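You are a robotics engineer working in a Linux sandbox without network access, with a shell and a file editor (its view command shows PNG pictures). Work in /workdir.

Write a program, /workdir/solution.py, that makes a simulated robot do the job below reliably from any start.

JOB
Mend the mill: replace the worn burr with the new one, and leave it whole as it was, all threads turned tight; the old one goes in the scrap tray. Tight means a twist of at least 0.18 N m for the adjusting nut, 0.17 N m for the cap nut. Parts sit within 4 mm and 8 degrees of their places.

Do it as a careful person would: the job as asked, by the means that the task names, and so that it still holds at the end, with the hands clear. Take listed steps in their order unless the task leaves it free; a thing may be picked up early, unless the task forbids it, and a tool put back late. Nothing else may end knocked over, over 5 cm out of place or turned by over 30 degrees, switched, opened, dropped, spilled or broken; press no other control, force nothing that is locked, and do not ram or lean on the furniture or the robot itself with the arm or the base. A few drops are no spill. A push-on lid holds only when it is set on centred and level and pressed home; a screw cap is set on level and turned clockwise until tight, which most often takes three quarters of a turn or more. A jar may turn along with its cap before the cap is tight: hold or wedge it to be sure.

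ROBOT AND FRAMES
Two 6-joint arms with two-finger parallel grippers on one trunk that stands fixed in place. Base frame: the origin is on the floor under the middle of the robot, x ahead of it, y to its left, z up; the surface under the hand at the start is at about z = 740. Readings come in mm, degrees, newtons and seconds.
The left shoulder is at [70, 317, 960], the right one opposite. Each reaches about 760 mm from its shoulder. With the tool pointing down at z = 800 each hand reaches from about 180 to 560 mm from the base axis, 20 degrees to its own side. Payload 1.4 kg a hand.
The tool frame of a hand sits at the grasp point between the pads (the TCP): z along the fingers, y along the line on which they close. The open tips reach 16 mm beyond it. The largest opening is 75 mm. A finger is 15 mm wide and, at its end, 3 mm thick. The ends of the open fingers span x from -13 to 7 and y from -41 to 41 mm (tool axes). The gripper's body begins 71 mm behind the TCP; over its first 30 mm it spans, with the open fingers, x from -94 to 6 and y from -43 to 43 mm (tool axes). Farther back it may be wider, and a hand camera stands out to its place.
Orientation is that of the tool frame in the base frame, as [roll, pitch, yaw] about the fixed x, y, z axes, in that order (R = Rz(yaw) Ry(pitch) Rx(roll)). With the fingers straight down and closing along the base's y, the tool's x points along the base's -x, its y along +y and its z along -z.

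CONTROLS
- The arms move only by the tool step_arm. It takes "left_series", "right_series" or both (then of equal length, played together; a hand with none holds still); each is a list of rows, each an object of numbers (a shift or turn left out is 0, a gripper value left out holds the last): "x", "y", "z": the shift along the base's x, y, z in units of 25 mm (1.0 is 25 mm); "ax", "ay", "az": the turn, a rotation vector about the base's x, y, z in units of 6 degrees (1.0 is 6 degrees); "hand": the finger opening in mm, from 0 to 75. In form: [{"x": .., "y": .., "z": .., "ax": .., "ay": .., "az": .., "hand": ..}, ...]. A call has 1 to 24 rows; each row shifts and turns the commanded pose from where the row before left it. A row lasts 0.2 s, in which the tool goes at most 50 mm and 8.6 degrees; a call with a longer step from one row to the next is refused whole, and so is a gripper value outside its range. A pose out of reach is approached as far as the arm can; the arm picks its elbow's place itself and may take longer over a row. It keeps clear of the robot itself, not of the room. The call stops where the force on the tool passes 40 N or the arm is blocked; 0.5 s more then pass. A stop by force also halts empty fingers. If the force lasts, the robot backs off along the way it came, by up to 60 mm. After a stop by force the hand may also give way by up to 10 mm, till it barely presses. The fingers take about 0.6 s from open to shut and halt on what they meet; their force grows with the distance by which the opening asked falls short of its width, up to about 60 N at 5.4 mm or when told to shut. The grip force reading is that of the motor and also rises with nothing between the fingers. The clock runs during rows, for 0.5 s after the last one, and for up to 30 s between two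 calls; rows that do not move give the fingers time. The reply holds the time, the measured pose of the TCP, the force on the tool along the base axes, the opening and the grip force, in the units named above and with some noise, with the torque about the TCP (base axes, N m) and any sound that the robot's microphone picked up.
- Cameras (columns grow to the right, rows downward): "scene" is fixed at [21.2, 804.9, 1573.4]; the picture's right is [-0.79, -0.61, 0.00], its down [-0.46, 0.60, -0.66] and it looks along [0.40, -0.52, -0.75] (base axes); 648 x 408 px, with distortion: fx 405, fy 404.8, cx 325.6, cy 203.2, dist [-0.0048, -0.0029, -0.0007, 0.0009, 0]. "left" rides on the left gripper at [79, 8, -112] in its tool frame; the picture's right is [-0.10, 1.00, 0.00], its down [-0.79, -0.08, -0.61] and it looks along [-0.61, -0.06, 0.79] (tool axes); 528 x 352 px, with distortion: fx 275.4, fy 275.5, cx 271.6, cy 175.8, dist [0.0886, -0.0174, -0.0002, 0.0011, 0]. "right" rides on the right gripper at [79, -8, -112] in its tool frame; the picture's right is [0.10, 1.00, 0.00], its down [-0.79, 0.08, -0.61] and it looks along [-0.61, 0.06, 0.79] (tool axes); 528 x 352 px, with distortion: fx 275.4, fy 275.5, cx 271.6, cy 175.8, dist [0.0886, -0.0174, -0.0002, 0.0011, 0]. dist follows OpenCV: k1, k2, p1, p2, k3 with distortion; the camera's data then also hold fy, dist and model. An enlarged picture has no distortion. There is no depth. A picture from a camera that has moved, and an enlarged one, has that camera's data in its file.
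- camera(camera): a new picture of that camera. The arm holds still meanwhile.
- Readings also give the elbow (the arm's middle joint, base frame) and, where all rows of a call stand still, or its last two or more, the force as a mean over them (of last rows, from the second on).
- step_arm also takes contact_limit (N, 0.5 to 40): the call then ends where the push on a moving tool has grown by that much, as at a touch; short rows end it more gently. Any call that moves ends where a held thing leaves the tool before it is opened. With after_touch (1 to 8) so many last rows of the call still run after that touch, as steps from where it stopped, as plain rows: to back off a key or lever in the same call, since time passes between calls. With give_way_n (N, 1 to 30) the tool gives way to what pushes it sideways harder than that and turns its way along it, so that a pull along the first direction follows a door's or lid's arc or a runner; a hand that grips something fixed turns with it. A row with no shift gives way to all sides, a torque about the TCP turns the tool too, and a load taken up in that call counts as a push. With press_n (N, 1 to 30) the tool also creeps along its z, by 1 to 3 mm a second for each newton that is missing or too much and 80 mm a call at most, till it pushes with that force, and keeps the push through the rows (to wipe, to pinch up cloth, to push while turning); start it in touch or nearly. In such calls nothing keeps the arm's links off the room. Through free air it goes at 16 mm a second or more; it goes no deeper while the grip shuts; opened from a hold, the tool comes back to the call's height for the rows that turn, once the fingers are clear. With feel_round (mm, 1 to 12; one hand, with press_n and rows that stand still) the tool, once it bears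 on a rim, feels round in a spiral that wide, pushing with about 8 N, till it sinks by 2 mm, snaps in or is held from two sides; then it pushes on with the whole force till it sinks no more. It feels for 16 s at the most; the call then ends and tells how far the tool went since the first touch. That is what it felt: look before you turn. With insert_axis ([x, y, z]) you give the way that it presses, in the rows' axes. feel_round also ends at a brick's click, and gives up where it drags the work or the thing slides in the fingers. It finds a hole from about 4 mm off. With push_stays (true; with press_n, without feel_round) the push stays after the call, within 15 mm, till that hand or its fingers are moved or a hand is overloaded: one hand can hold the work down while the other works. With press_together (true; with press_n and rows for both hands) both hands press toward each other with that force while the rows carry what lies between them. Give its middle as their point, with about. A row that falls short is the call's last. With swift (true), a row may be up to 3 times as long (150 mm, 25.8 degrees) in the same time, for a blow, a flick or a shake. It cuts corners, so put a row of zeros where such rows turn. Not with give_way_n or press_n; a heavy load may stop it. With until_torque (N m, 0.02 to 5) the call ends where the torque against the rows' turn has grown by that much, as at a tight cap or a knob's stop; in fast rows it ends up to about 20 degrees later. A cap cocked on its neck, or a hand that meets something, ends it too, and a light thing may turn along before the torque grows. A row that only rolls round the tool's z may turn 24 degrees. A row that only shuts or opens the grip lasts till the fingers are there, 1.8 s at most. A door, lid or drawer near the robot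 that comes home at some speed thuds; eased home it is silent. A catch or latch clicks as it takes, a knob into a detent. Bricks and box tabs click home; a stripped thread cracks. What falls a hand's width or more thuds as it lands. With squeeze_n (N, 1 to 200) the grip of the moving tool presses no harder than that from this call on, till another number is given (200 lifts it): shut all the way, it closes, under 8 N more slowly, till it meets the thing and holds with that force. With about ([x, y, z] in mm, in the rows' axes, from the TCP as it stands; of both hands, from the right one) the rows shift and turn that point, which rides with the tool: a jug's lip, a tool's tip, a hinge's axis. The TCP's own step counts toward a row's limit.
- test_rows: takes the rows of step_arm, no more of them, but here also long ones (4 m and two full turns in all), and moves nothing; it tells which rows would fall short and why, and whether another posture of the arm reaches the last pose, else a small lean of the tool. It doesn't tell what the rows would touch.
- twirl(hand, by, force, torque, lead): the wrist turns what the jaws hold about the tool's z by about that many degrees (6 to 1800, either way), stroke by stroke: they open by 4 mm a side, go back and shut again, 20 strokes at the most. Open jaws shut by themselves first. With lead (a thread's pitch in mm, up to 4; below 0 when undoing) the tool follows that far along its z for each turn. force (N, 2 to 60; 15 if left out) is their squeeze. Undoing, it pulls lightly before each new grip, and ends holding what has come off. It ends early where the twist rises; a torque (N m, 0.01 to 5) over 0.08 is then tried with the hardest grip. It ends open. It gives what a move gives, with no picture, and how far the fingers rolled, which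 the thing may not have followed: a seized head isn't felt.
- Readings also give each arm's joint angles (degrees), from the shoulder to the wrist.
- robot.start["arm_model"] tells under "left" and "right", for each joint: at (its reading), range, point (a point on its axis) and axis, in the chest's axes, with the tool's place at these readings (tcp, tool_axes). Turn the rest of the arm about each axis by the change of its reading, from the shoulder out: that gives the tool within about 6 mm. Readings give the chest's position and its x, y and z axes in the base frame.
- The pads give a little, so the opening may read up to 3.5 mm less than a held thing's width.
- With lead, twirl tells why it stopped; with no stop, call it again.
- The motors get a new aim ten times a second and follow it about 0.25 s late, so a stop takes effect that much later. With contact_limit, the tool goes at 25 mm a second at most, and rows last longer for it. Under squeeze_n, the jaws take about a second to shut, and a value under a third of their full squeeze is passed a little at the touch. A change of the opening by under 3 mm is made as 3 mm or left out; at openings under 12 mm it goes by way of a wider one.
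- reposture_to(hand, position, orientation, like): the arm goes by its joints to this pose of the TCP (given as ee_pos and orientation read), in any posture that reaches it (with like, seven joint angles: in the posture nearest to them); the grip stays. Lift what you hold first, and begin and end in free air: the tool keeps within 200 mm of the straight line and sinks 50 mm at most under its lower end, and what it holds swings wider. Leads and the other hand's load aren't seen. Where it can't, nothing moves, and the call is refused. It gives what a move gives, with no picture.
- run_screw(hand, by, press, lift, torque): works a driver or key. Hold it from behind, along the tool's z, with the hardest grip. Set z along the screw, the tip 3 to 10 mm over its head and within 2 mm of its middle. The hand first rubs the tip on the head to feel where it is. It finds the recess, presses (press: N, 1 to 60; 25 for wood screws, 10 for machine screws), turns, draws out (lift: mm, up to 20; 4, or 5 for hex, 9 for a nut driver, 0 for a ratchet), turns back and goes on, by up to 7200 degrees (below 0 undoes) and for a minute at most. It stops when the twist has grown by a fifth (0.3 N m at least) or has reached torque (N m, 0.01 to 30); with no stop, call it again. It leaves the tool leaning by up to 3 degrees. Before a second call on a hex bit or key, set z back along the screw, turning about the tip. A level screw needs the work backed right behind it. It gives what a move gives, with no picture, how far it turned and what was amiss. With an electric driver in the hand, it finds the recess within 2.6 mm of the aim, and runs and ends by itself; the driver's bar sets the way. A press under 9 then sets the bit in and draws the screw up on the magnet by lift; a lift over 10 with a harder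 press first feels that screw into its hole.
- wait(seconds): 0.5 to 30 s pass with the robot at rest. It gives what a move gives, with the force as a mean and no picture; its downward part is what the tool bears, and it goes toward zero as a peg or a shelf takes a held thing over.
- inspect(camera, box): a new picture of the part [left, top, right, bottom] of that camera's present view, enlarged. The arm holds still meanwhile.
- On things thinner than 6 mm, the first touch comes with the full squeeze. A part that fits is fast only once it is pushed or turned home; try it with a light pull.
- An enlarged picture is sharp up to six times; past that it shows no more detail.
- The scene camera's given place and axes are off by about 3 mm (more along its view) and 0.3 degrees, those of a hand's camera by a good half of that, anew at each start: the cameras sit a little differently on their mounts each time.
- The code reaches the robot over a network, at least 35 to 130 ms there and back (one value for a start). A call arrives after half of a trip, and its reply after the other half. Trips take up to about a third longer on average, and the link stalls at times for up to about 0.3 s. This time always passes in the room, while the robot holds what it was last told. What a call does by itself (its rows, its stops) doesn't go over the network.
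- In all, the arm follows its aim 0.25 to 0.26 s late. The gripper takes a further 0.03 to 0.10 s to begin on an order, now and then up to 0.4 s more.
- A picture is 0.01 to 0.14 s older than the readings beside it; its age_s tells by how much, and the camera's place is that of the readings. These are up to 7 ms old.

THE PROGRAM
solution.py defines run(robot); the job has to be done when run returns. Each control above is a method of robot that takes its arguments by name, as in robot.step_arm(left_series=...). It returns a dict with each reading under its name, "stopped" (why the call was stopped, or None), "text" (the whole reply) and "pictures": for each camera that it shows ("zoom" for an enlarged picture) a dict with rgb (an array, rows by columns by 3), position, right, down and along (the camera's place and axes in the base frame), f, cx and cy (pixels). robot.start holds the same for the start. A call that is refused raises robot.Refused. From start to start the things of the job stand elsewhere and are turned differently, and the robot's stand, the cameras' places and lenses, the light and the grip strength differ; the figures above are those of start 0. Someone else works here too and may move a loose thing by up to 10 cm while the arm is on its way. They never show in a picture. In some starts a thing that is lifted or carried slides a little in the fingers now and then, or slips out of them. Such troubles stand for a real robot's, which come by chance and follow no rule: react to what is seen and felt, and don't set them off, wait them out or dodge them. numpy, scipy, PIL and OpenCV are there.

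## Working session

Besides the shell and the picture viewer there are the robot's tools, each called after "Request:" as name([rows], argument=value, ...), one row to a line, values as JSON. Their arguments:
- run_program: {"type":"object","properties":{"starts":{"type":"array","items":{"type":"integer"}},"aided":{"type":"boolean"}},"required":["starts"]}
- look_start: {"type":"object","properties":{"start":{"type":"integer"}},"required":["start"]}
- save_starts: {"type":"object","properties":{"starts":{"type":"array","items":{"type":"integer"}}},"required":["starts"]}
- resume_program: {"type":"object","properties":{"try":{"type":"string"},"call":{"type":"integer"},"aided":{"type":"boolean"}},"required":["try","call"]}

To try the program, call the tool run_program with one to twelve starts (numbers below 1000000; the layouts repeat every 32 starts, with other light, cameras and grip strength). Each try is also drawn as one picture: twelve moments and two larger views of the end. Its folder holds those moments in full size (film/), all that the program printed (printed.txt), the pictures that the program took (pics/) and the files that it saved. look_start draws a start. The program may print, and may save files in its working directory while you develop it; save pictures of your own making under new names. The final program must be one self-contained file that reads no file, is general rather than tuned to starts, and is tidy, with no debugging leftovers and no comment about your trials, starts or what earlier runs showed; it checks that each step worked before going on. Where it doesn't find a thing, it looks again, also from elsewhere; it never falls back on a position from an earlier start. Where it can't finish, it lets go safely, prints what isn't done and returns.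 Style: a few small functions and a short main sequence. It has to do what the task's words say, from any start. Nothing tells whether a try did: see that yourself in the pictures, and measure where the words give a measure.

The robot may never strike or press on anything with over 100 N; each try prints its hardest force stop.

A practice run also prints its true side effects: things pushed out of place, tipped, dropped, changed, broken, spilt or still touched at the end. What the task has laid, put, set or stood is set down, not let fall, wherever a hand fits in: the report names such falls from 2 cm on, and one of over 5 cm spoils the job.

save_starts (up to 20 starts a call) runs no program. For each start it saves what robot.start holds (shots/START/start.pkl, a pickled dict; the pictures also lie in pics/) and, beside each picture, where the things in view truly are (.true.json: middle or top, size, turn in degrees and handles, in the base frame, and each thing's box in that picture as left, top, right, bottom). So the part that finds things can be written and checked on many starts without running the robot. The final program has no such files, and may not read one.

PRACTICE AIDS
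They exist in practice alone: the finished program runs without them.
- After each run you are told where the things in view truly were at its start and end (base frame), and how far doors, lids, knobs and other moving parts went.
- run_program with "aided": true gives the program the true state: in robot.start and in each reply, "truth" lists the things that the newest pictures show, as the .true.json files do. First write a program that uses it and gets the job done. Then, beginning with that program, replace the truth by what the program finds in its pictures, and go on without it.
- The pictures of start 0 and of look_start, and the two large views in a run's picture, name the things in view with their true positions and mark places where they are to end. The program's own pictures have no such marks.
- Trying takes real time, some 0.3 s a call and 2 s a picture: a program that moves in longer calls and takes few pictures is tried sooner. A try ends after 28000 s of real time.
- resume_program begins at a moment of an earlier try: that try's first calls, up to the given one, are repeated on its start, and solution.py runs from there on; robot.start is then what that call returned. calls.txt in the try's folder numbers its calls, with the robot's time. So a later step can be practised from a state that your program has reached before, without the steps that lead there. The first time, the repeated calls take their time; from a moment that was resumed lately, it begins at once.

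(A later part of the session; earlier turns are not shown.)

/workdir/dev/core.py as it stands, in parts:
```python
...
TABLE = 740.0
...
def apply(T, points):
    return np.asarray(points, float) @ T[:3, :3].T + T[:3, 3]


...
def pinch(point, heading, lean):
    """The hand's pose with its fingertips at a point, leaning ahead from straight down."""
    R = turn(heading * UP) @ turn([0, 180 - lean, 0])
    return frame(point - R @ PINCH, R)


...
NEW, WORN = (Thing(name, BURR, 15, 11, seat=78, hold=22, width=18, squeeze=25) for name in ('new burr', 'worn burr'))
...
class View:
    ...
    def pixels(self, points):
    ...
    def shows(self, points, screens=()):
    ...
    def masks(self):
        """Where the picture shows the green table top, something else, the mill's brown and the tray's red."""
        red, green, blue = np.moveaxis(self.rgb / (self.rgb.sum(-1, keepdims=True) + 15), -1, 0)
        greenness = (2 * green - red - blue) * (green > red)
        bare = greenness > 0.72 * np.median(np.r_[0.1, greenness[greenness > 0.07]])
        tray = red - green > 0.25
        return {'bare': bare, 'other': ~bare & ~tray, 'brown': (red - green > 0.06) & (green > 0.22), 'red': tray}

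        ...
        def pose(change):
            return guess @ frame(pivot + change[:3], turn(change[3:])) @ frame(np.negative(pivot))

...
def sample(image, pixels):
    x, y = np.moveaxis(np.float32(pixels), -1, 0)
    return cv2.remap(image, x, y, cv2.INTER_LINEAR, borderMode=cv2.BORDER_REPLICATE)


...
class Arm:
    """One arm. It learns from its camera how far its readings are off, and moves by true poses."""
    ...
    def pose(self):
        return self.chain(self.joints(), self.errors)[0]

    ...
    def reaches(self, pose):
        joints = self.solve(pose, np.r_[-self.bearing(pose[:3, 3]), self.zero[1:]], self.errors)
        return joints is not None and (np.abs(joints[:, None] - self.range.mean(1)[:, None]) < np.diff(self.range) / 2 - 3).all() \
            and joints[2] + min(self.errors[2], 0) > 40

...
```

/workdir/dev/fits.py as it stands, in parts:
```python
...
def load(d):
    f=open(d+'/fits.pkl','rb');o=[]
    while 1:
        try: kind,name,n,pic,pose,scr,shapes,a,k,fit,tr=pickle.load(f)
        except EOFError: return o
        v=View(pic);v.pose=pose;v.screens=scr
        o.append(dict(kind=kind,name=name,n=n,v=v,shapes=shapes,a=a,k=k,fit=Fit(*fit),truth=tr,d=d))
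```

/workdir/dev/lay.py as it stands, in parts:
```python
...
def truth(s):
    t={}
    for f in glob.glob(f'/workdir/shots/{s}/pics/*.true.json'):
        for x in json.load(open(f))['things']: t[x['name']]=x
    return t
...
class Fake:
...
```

```bash
cd /workdir; cat dev/tools.py dev/lay.py dev/fits.py dev/mont.py; nproc
```

```text
import pickle,sys,os,time
import numpy as np,cv2
np.set_printoptions(precision=2,suppress=True,linewidth=220)
def draw(v,k=2):
    im=cv2.resize(v.picture['rgb'][:,:,::-1],None,fx=k,fy=k,interpolation=cv2.INTER_CUBIC);im=(255*(im/255.)**.75).astype(np.uint8)
    for L in getattr(v,'all',[]):
        for u,ok in zip(L['u'],L['ok']):
            cv2.circle(im,tuple(np.int32(((u+.5)*k-.5)*16)),18,(255,255,0) if ok else (255,0,255),-1,cv2.LINE_AA,4)
    return im
def hook(S):
    """keep every fit's points on the view, for drawing"""
    old=S.View.fit
    def fit(self,*a,**k):
        self.last=None;f=old(self,*a,**k)
        if self.last: self.all=getattr(self,'all',[])+[self.last]
        return f
    S.View.fit=fit
def save(v,name): cv2.imwrite(name+'.png',draw(v))
class Proxy:
    """robot wrapper: keeps truth, lets a resumed run have the layout's start"""
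    def __init__(s,robot,shot=None):
        s.robot=robot;s.start=robot.start;s.truth={};s.n=0;s.last=None;s.t=0;s.out=sys.stdout;s.calls=None
        if shot is not None: s.start=pickle.load(open(f'/workdir/shots/{shot}/start.pkl','rb'))
    def __getattr__(s,name):
        if name=='Refused': return s.robot.Refused
        def f(**k):
            r=getattr(s.robot,name)(**k);s.n+=name!='test_rows';s.last=r;s.t=r.get('time',s.t)
            for t in r.get('truth') or []: s.truth[t['name']]=t
            if s.calls and name!='test_rows':
                for sd in('left','right'):
                    if sd+'_series' in k:
                        d=np.sum([[w.get(c,0) for c in('x','y','z','ax','ay','az')] for w in k[sd+'_series']],0)*np.repeat([25,6],3)
                        print(s.n,'%.0f'%s.t,sd[0],len(k[sd+'_series']),d.round(1),'->',*[np.array(r[sd+'_'+c]) for c in('ee_pos','orientation','contact_force','wrist_torque','gripper_width')],file=s.calls,flush=True)
            if r.get('stopped'): print('   STOP',r['stopped'][:110],file=s.out)
            ex=[l for l in r['text'].split('\n') if any(w in l.lower() for w in('sound','heard','click','thud','crack'))]
            if ex: print('   SOUND',ex,file=s.out)
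            return r
        return f
    def tr(s,n):
        t=s.truth.get(n);return t and (t['centre'],t['yaw'],t['tilt'],t['foot_top_z'])
def show(A,n=''):
    print(n,'#%d'%A.robot.n,A.pose()[:3,3],'F',A['contact_force'],A['wrist_torque'],'w',A['gripper_width'],A['finger_force'])
def sheet(V,out='/tmp/m.png',cols=3,w=640):
    a=[cv2.resize(draw(v),(w,w*2//3),interpolation=cv2.INTER_AREA) for v in V]
    while len(a)%cols:a.append(a[0]*0)
    cv2.imwrite(out,np.vstack([np.hstack(a[i:i+cols]) for i in range(0,len(a),cols)]))
def boot(robot,core,side='left',shot=14,M=None,errors=None):
    robot=Proxy(robot,shot);A=core.Arm(robot,side);A.find_mount(A.wide);A.call('wait',seconds=.5)
    A.errors[:]=[-1.65,-0.05,0.76,0.35,-4.06,0.54,0,0,0,0,0,0,2.78,4.25,0.47,-0.31,-1.7,-1.2];A.spread[:6,:6]*=.01;A.spread[12:,12:]*=.1
    return robot,A
import sys;sys.path.insert(0,'/workdir/dev')
import json,glob,pickle,numpy as np
def truth(s):
    t={}
    for f in glob.glob(f'/workdir/shots/{s}/pics/*.true.json'):
        for x in json.load(open(f))['things']: t[x['name']]=x
    return t
def start(s): return pickle.load(open(f'/workdir/shots/{s}/start.pkl','rb'))
class Fake:
    def __init__(s,n): s.start=start(n)
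if __name__=='__main__':
  for s in range(32):
    t=truth(s);m=t.get('coffee mill')
    o=f'{s:2d} '
    if m:
        c=np.array(m['centre'][:2]);o+=f"mill {c} yaw {m['yaw']:5.0f}"
        for sg in(1,-1):
            d=c-[60,300*sg];h=np.degrees(np.arctan2(d[1],d[0]));o+=f" | r {np.hypot(*d):.0f} h {h:4.0f} rel {(m['yaw']-h+180)%360-180:5.0f}"
    for n in('burr','scrap tray','leaflet'):
        x=t.get(n);o+=f"  {n[:4]} {x and (x['centre'][:2],x['yaw'])}"
    o+=str([ (k,v['centre'][:2]) for k,v in t.items() if k not in('coffee mill','burr','scrap tray','leaflet','scrap','grounds drawer','copper hopper cover','crank handle','cap nut')])
    print(o.replace('.0',''))
import sys;sys.path.insert(0,'/workdir/dev')
import core;from core import *;from tools import *;import glob
hook(core)
def load(d):
    f=open(d+'/fits.pkl','rb');o=[]
    while 1:
        try: kind,name,n,pic,pose,scr,shapes,a,k,fit,tr=pickle.load(f)
        except EOFError: return o
        v=View(pic);v.pose=pose;v.screens=scr
        o.append(dict(kind=kind,name=name,n=n,v=v,shapes=shapes,a=a,k=k,fit=Fit(*fit),truth=tr,d=d))
import sys,cv2,numpy as np
# usage: mont.py out cols width files...
out,cols,w=sys.argv[1],int(sys.argv[2]),int(sys.argv[3]);fs=sys.argv[4:]
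a=[]
for f in fs:
    i=cv2.imread(f)
    if i is None: continue
    i=cv2.resize(i,(w,int(w*2/3)),interpolation=cv2.INTER_AREA if w<i.shape[1] else cv2.INTER_CUBIC)
    cv2.putText(i,f.split('/')[-1][:-4],(3,14),0,.5,(0,255,255),1);a.append(i)
while len(a)%cols:a.append(a[0]*0)
cv2.imwrite(out,np.vstack([np.hstack(a[i:i+cols]) for i in range(0,len(a),cols)]))
2
```

```bash
cd /workdir; cat > /tmp/col.py <<'E'
import sys;sys.path.insert(0,'/workdir/dev')
from fits import *
for d in sorted(glob.glob('runs/030_*'))+sorted(glob.glob('runs/027_*')):
    try: F=load(d)
    except Exception as e: print(d,'ERR',e);continue
    out={'burr':[], 'worn burr':[]}
    for f in F:
        if f['name']!='burr' or f['fit'].quality<.62: continue
        p=f['fit'].pose;v=f['v']
        dd={k:norm(np.array(f['truth'][k]['centre'][:2])-p[:2,3]) for k in out if k in f['truth']}
        if not dd: continue
        k=min(dd,key=dd.get)
        if dd[k]>45 or p[2,3]>775: continue
        pts=apply(p,NEW.solid);s=v.shows(pts)
        if s.sum()<30: continue
        c=np.median(sample(v.rgb,v.pixels(pts[s])[None])[0],0)
        m=v.masks()['bare'];t=np.median(v.rgb[m],0) if m.sum()>200 else np.zeros(3)
        out[k].append('%d:%d,%d,%d(%.2f|%.2f)'%(norm(p[:3,3]-v.pose[:3,3]),*c,(c[0]-c[2])/c.sum(),c.mean()/max(t.mean(),1)))
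    print(d)
    for k in out: print('   ',k,' '.join(out[k][:5]))
E
python3 /tmp/col.py
```

```text
runs/030_start0
    burr 510:186,185,169(0.03|1.36) 190:123,119,104(0.06|1.34) 160:118,115,99(0.06|1.36) 160:137,133,115(0.06|1.37) 160:137,133,115(0.06|1.37)
    worn burr 181:63,40,29(0.25|0.30)
runs/030_start11
    burr 511:139,140,128(0.03|1.12) 179:54,55,44(0.07|0.74) 211:57,59,47(0.06|0.81) 194:66,69,56(0.06|0.80) 161:49,50,40(0.06|0.73)
    worn burr 185:64,29,19(0.40|0.22)
runs/030_start12
    burr 412:221,225,216(0.01|1.34) 193:166,170,154(0.02|0.98) 176:151,152,139(0.03|1.20) 154:140,140,129(0.03|1.47) 155:152,154,140(0.03|0.98)
    worn burr 188:58,53,41(0.11|0.49) 205:49,41,30(0.16|0.43) 402:74,63,49(0.13|0.42) 198:57,49,38(0.13|0.42) 162:48,43,32(0.13|0.47)
runs/030_start14
    burr 493:159,156,134(0.06|1.14) 182:95,92,73(0.08|0.96) 212:92,92,73(0.07|1.08) 199:90,88,69(0.08|0.95) 162:63,64,50(0.08|0.84)
    worn burr 186:36,29,19(0.19|0.34) 203:67,53,35(0.21|0.61) 237:69,54,37(0.20|0.69) 193:55,42,26(0.23|0.57) 159:43,34,22(0.21|0.49)
runs/030_start17
    burr 473:190,200,189(0.00|1.29)
    worn burr 
runs/030_start20
    burr 453:199,191,160(0.07|1.45) 193:181,173,137(0.09|1.47) 162:150,141,111(0.09|1.67)
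    worn burr 195:65,37,24(0.32|0.30)
runs/030_start3
    burr 634:175,168,140(0.07|1.32) 171:105,99,77(0.10|0.82) 150:73,68,52(0.11|0.65) 152:85,78,61(0.11|0.67) 152:85,78,61(0.11|0.67)
    worn burr 186:36,29,17(0.22|0.35) 195:40,34,23(0.18|0.35) 164:39,32,20(0.20|0.40) 185:84,56,39(0.25|0.60)
runs/030_start9
    burr 479:141,144,131(0.02|1.12) 199:79,82,68(0.05|0.71) 162:146,146,131(0.03|1.92) 161:146,146,131(0.03|1.92)
    worn burr 202:91,57,43(0.25|0.44)
runs/027_start0 ERR Fit.__new__() missing 1 required positional argument: 'spread'
runs/027_start12 ERR Fit.__new__() missing 1 required positional argument: 'spread'
runs/027_start14 ERR Fit.__new__() missing 1 required positional argument: 'spread'
runs/027_start16 ERR Fit.__new__() missing 1 required positional argument: 'spread'
runs/027_start3 ERR Fit.__new__() missing 1 required positional argument: 'spread'
runs/027_start9 ERR Fit.__new__() missing 1 required positional argument: 'spread'
```

```bash
cd /workdir; cat > /tmp/fz.py <<'E'
import re,glob,numpy as np
for d in sorted(glob.glob('runs/030_*')):
    rows=[]
    for l in open(d+'/steps.txt'):
        a=re.findall(r'\[([^\]]*)\]',l)
        h=l.split()
        v=[np.array(x.split(),float) for x in a]
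        rows.append((int(h[0]),int(h[3]),v[0],v[1],v[3],float(h[-1])))
    free=[];con=[]
    for p,r in zip(rows,rows[1:]):
        if r[1]==2 and abs(r[2][2]+5)<0.8 and r[0]==p[0]+1:
            dz=r[3][2]-p[3][2]
            (free if dz<-3.5 else con).append(r[4][2])
    print(d,'free n%d'%len(free),np.percentile(free,[0,5,50,95,100]).round(1),'contact n%d'%len(con),np.percentile(con,[0,25,50,75,95,100]).round(1))
E
python3 /tmp/fz.py; grep -B8 -A3 STOP runs/030_start0/log.txt | cut -c1-150 | head -40
```

```text
runs/030_start0 free n63 [-4.1 -2.2  0.6  2.   4.2] contact n54 [-3.   0.4  2.8  5.7 13.  16.1]
runs/030_start11 free n77 [-1.4 -1.   0.4  2.3  4.1] contact n63 [-0.8  2.   5.5  7.1 10.9 13.9]
runs/030_start12 free n91 [-2.8 -1.   0.3  2.   3. ] contact n65 [-1.4  1.9  4.7  7.4 11.4 16.5]
runs/030_start14 free n72 [-2.7 -0.9  0.8  2.   3.9] contact n53 [-1.9  1.4  4.4  6.5 10.7 13.2]
#574 t779     see spacer q0.99 [ 1.1 -0.5 -0.6 -1.  -0.4 -0. ] n 114
#574 t779    => True
#574 t779   set_down spacer [408. 324. 740.]y1t0
#578 t783    see spacer q1.00 [ 0.8 -0.5 -0.6  0.5  0.3 -0. ] n 115
#578 t783    see spacer q1.00 [ 0.7 -0.5 -0.8  0.6 12.3 -0. ] n 115
#579 t785    slide spacer [408. 324. 740.]y1t0 -5 -25
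#586 t792    => (-1.84, 15.32) F [-2.  -1.1 16.1] [-0.02  0.01 -0.05] w 16.8
#587 t793    let_go spacer {}
   STOP stopped in row 1 (left hand): the force on the tool passed its limit at 40 N (the readings are from after the 
#590 t795    see spacer q0.97 [-0.  -0.3  1.2  0.1  0.   0. ] n 144
#590 t795  move worn burr scrap tray
#590 t795   plan worn burr scrap tray
--
#971 t1269     => False F [-5.2 -1.3 -0.4] [ 0.1  -0.09  0.06] w 30.8
#975 t1275     close_on adjusting nut 30
#976 t1277     => None F [-3.5 -0.1  0. ] [-0.06 -0.3   0.  ] w 30.3
#976 t1277     twist adjusting nut -100 0 until_torque=0.15
#977 t1281     => False F [-11.   -3.1   0.5] [ 0.27 -0.28  0.11] w 30.3
#980 t1287     close_on adjusting nut 30
#981 t1288     => None F [-4.  -0.3  0. ] [-0.1  -0.27 -0.05] w 31.0
#981 t1288     twist adjusting nut -100 0 until_torque=0.15
   STOP stopped in row 12 (left hand): the torque grew by the amount asked; the commanded pose is now the measured one
#982 t1292     => True F [-0.1  0.  -0.4] [ 0.09 -0.01 -0.13] w 30.9
#982 t1292     tighten adjusting nut -0.87 [-3.5  0.  17.8]y180t15 0.08
#985 t1297      close_on adjusting nut 200
--
#1298 t1709     => False F [-9.1 -1.8  0.1] [ 0.08 -0.13  0.08] w 23.1
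#1302 t1715     close_on cap nut 30
#1303 t1716     => None F [7.9 1.  1.9] [ 0.02  0.12 -0.07] w 23.2
#1303 t1716     twist cap nut -100 0 until_torque=0.15
#1304 t1721     => False F [7.  1.2 2.1] [-0.12  0.12  0.09] w 23.2
#1307 t1726     close_on cap nut 30
#1308 t1728     => None F [1.9 0.5 2.2] [-0.04 -0.01  0.  ] w 22.9
#1308 t1728     twist cap nut -100 0 until_torque=0.15
   STOP stopped in row 15 (left hand): the torque grew by the amount asked; the commanded pose is now the measured one
#1309 t1733     => True F [3.5 0.2 2. ] [ 0.07  0.02 -0.09] w 22.6
#1309 t1733     tighten cap nut -1.11 [-3.7  0.  19.4]y180t15 0.08
#1316 t1741      close_on cap nut 200Traceback (most recent call last):
  File "/tmp/fz.py", line 14, in <module>
    print(d,'free n%d'%len(free),np.percentile(free,[0,5,50,95,100]).round(1),'contact n%d'%len(con),np.percentile(con,[0,25,50,75,95,100]).round(1))
                                 ~~~~~~~~~~~~~^^^^^^^^^^^^^^^^^^^^^^
    return _quantile_unchecked(
        a, q, axis, out, overwrite_input, method, keepdims, weights)
    return _ureduce(a,
                    func=_quantile_ureduce_func,
    ...<5 lines>...
                    overwrite_input=overwrite_input,
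                    method=method)
    r = func(a, **kwargs)
    result = _quantile(arr,
                       quantiles=q,
    ...<2 lines>...
                       out=out,
                       weights=wgt)
    slices_having_nans = np.isnan(arr[-1, ...])
                                  ~~~^^^^^^^^^
IndexError: index -1 is out of bounds for axis 0 with size 0
```

```bash
cd /workdir; for d in runs/030_*; do echo $d $(grep -h -o "^#[0-9]* .*maha.*" $d/log.txt | awk '{print $1":"$NF}' | tr '\n' ' '); done; head -60 runs/030_start12/log.txt | sed 's/  */ /g' | cut -c1-110; grep -n "cap nut" runs/030_start17/*.txt | grep -v log.txt | cut -c1-300 | head
```

```text
runs/030_start0 #22:4.1
runs/030_start11
runs/030_start12
runs/030_start14
runs/030_start17
runs/030_start20
runs/030_start3
runs/030_start9
#0 t0 survey
#0 t0 see gripF q0.98 [ 1.1 1.3 -0.1 -0. 0. -0. ] n 123
#3 t4 see gripF q1.00 [-0.7 -0.2 0.3 0. 0. 0. ] n 124
#7 t11 get_bearings
#9 t11 see mill q0.73 [ 39.9 -18.1 1.4 -1.9 2. 14.6] n 224
#10 t11 see millC q0.75 [ 5.8 3.1 0.4 -1. 2.3 0.2] n 258
#11 t11 see millC q0.74 [ 0.3 -0.1 0.8 -0. 0.5 -0.1] n 257
#13 t11 see burr q0.23 [ 7.7 -13.2 1.2 0. -0. -0. ] n 31
#14 t11 see burr q0.28 [ 5. -4.4 -4.1 0.2 -0. 0.2] n 107
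#15 t11 see burr q0.07 [12.1 7.4 0.3 -0. 0. 0. ] n 102
#16 t11 see tray q0.73 [-0.3 -0.3 -0.4 0. -0. 0. ] n 128
#18 t20 see millC q0.54 [-16.3 3.3 -1. -1.4 -0.7 0.6] n 451
#20 t20 see burr q0.24 [-8.1 1.4 6.5 -0. -0.1 -0. ] n 115
#21 t20 see burr q0.35 [-8.3 5.1 6.7 0. 0.2 0. ] n 121
#22 t20 see burr q0.20 [ 0.7 -1.7 -0.1 0. -0. 0. ] n 125
#23 t20 see burr q0.21 [-1.3 -0.1 2.1 0.4 0.1 0.1] n 141
#24 t20 see burr q0.23 [13.6 0.5 1.3 -0.2 0. -0.1] n 62
#25 t20 see tray q0.99 [-0.5 -0.4 -0.3 -0.1 0.3 -0.2] n 147
#27 t27 see millC q0.81 [ 6.1 9.8 -1.1 0.6 -1.7 -0.1] n 460
#29 t27 see burr q0.30 [-21.1 20.6 3.3 -0. 0. 0. ] n 110
#31 t30 see millC q0.00 [0. 0. 0. 0. 0. 0.] n 0
#33 t30 see burr q0.16 [ 0.1 0. -0.1 -0.2 -0. 0. ] n 107
#37 t35 get_bearings
#39 t35 see mill q0.72 [ 24.3 -12.3 20.3 -2.1 -1.6 19.7] n 366
#40 t35 see millC q0.70 [-5.5 -3. 20.6 1.2 -2.2 -0.8] n 383
#41 t35 see millC q0.72 [ 0.3 0.2 0.3 0.1 -0.2 -0.1] n 365
#43 t35 see burr q0.85 [ 4.5 4.4 -4.4 0.1 -0.2 -0. ] n 89
#45 t43 see millC q0.90 [19.9 20.9 2.3 -3.7 4.6 2.3] n 80
#48 t46 see millC q0.00 [0. 0. 0. 0. 0. 0.] n 0
#51 t48 see millC q0.00 [0. 0. 0. 0. 0. 0.] n 0
#55 t50 survey_crank
#59 t55 see millC q0.61 [-11. -7.4 1.8 -0.9 -0.2 0.1] n 446
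#63 t59 see millC q0.82 [-13. -5.7 3.6 -1.5 -1. -0.5] n 446
#64 t59 see crank q0.94 [ 1.3 -0.1 0.8 0.9 -0.7 -0.4] n 104
#64 t59 move cap nut
#64 t59 plan cap nut None
#64 t59 => (left, [-3.6 0. 19.5]y180t15, [494.1 139.7 893. ]y-18t0, [424. 260. 740.]y-3t0, None)
#64 t59 take cap nut [494.1 139.7 893. ]y-18t0 [-3.6 0. 19.5]y180t15
#68 t66 see millC q0.88 [-6.9 2.3 3.4 -0.6 -0.2 0.1] n 288
#69 t66 see cap q0.94 [ 0.1 -0. -0.1 0.1 0.1 0. ] n 363
#72 t69 see millC q0.88 [-0.7 -0.4 -0.2 -0.1 -0. 0. ] n 325
#73 t69 see cap q0.94 [ 0. -0. -0. 0. 0. -0.] n 340
#73 t69 unscrew cap nut -17.77 [-3.6 0. 19.5]y180t15
#77 t74 close_on cap nut 200
#78 t75 => None F [-0.6 -0.6 0.2] [0.02 0.25 0. ] w 22.8
#78 t75 twist cap nut 100
#79 t78 => False F [-1.9 -0.8 -0.7] [ 0.21 0.22 -0.04] w 22.8
#83 t85 close_on cap nut 35
#84 t86 => None F [-3.6 1.7 0.3] [-0.03 -0.19 0. ] w 22.8
#84 t86 twist cap nut 100
#85 t89 => False F [-10.4 3.3 -0.1] [-0.12 -0.1 -0.14] w 22.8
#89 t96 close_on cap nut 35
#90 t97 => None F [-1.8 0.5 0.1] [-0.07 -0.04 -0.01] w 23.0
#90 t97 twist cap nut 100
#91 t100 => False F [ 7.3 -2.4 3.5] [-0.08 0.02 -0.11] w 23.0
#97 t108 close_on cap nut 35
#98 t110 => None F [-3. 2. -0.7] [-0.09 0.02 -0.05] w 23.0
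#98 t110 twist cap nut 100
#99 t113 => False F [-9.4 3.4 -0.1] [-0.14 -0.12 -0.15] w 23.0
#103 t119 close_on cap nut 35
runs/030_start17/printed.txt:2:FAILED Trouble('the cap nut is nowhere to be seen')
```

```bash
cd /workdir; cat > /tmp/rt.py <<'E'
import sys;sys.path.insert(0,'/workdir/dev')
from core import *;from lay import *
A=Arm(Fake(14),'left')
print('J1',A.points[0])
for h in (10,50,185,225):
  print('height',h)
  for aside in (0,50,80):
    o=''
    for r in (200,260,320,380,440,500,560):
        p=A.points[0]*[1,1,0]+[r,0,TABLE+h]
        ok=[l for l in range(-45,60,5) if A.reaches(pinch(p,aside,l))]
        o+=f'  r{r}:{(ok[0],ok[-1]) if ok else None}'
    print('  aside',aside,o)
for s in range(32):
    m=truth(s).get('coffee mill')
    if m: print(s,int(min(norm(np.array(m['centre'][:2])-[A.points[0][0],sg*A.points[0][1]]) for sg in(1,-1))),end='; ')
E
python3 /tmp/rt.py
```

```text
J1 [ 59.9 300.  919. ]
height 10
  aside 0   r200:(-45, 25)  r260:(-45, 40)  r320:(-30, 55)  r380:(-20, 55)  r440:(-5, 55)  r500:(10, 55)  r560:(20, 55)
  aside 50   r200:(-45, 55)  r260:(-45, 55)  r320:(-45, 55)  r380:(-30, 55)  r440:(-15, 55)  r500:(5, 55)  r560:(25, 55)
  aside 80   r200:(-45, 45)  r260:(-45, 50)  r320:(-45, 55)  r380:(-45, 55)  r440:(-40, 55)  r500:(-5, 55)  r560:None
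height 50
  aside 0   r200:(-45, 30)  r260:(-40, 45)  r320:(-30, 55)  r380:(-20, 55)  r440:(-5, 55)  r500:(10, 55)  r560:(20, 55)
  aside 50   r200:(-45, 55)  r260:(-45, 55)  r320:(-40, 55)  r380:(-30, 55)  r440:(-15, 55)  r500:(5, 55)  r560:(30, 55)
  aside 80   r200:(-45, 45)  r260:(-45, 50)  r320:(-45, 55)  r380:(-45, 55)  r440:(-40, 55)  r500:(-5, 55)  r560:None
height 185
  aside 0   r200:(-25, 55)  r260:(-15, 55)  r320:(-10, 55)  r380:(-5, 55)  r440:(5, 55)  r500:(20, 55)  r560:(30, 55)
  aside 50   r200:(-35, 55)  r260:(-25, 55)  r320:(-20, 55)  r380:(-10, 55)  r440:(5, 55)  r500:(20, 55)  r560:(40, 55)
  aside 80   r200:(-45, 45)  r260:(-45, 50)  r320:(-40, 55)  r380:(-30, 55)  r440:(-5, 55)  r500:None  r560:None
height 225
  aside 0   r200:(-10, 55)  r260:(-10, 55)  r320:(-5, 55)  r380:(5, 55)  r440:(10, 55)  r500:(25, 55)  r560:(35, 55)
  aside 50   r200:(-15, 55)  r260:(-15, 55)  r320:(-5, 55)  r380:(0, 55)  r440:(10, 55)  r500:(30, 55)  r560:(50, 55)
  aside 80   r200:(-30, 40)  r260:(-30, 50)  r320:(-25, 55)  r380:(-10, 55)  r440:None  r500:None  r560:None
0 473; 1 432; 2 439; 3 450; 4 449; 5 455; 6 429; 7 375; 8 438; 9 364; 10 330; 11 355; 12 456; 13 461; 14 385; 15 338; 16 389; 17 490; 18 310; 19 433; 20 400; 21 370; 22 451; 23 418; 24 413; 25 426; 26 399; 27 474; 28 354; 29 479; 30 458; 31 387; 
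```

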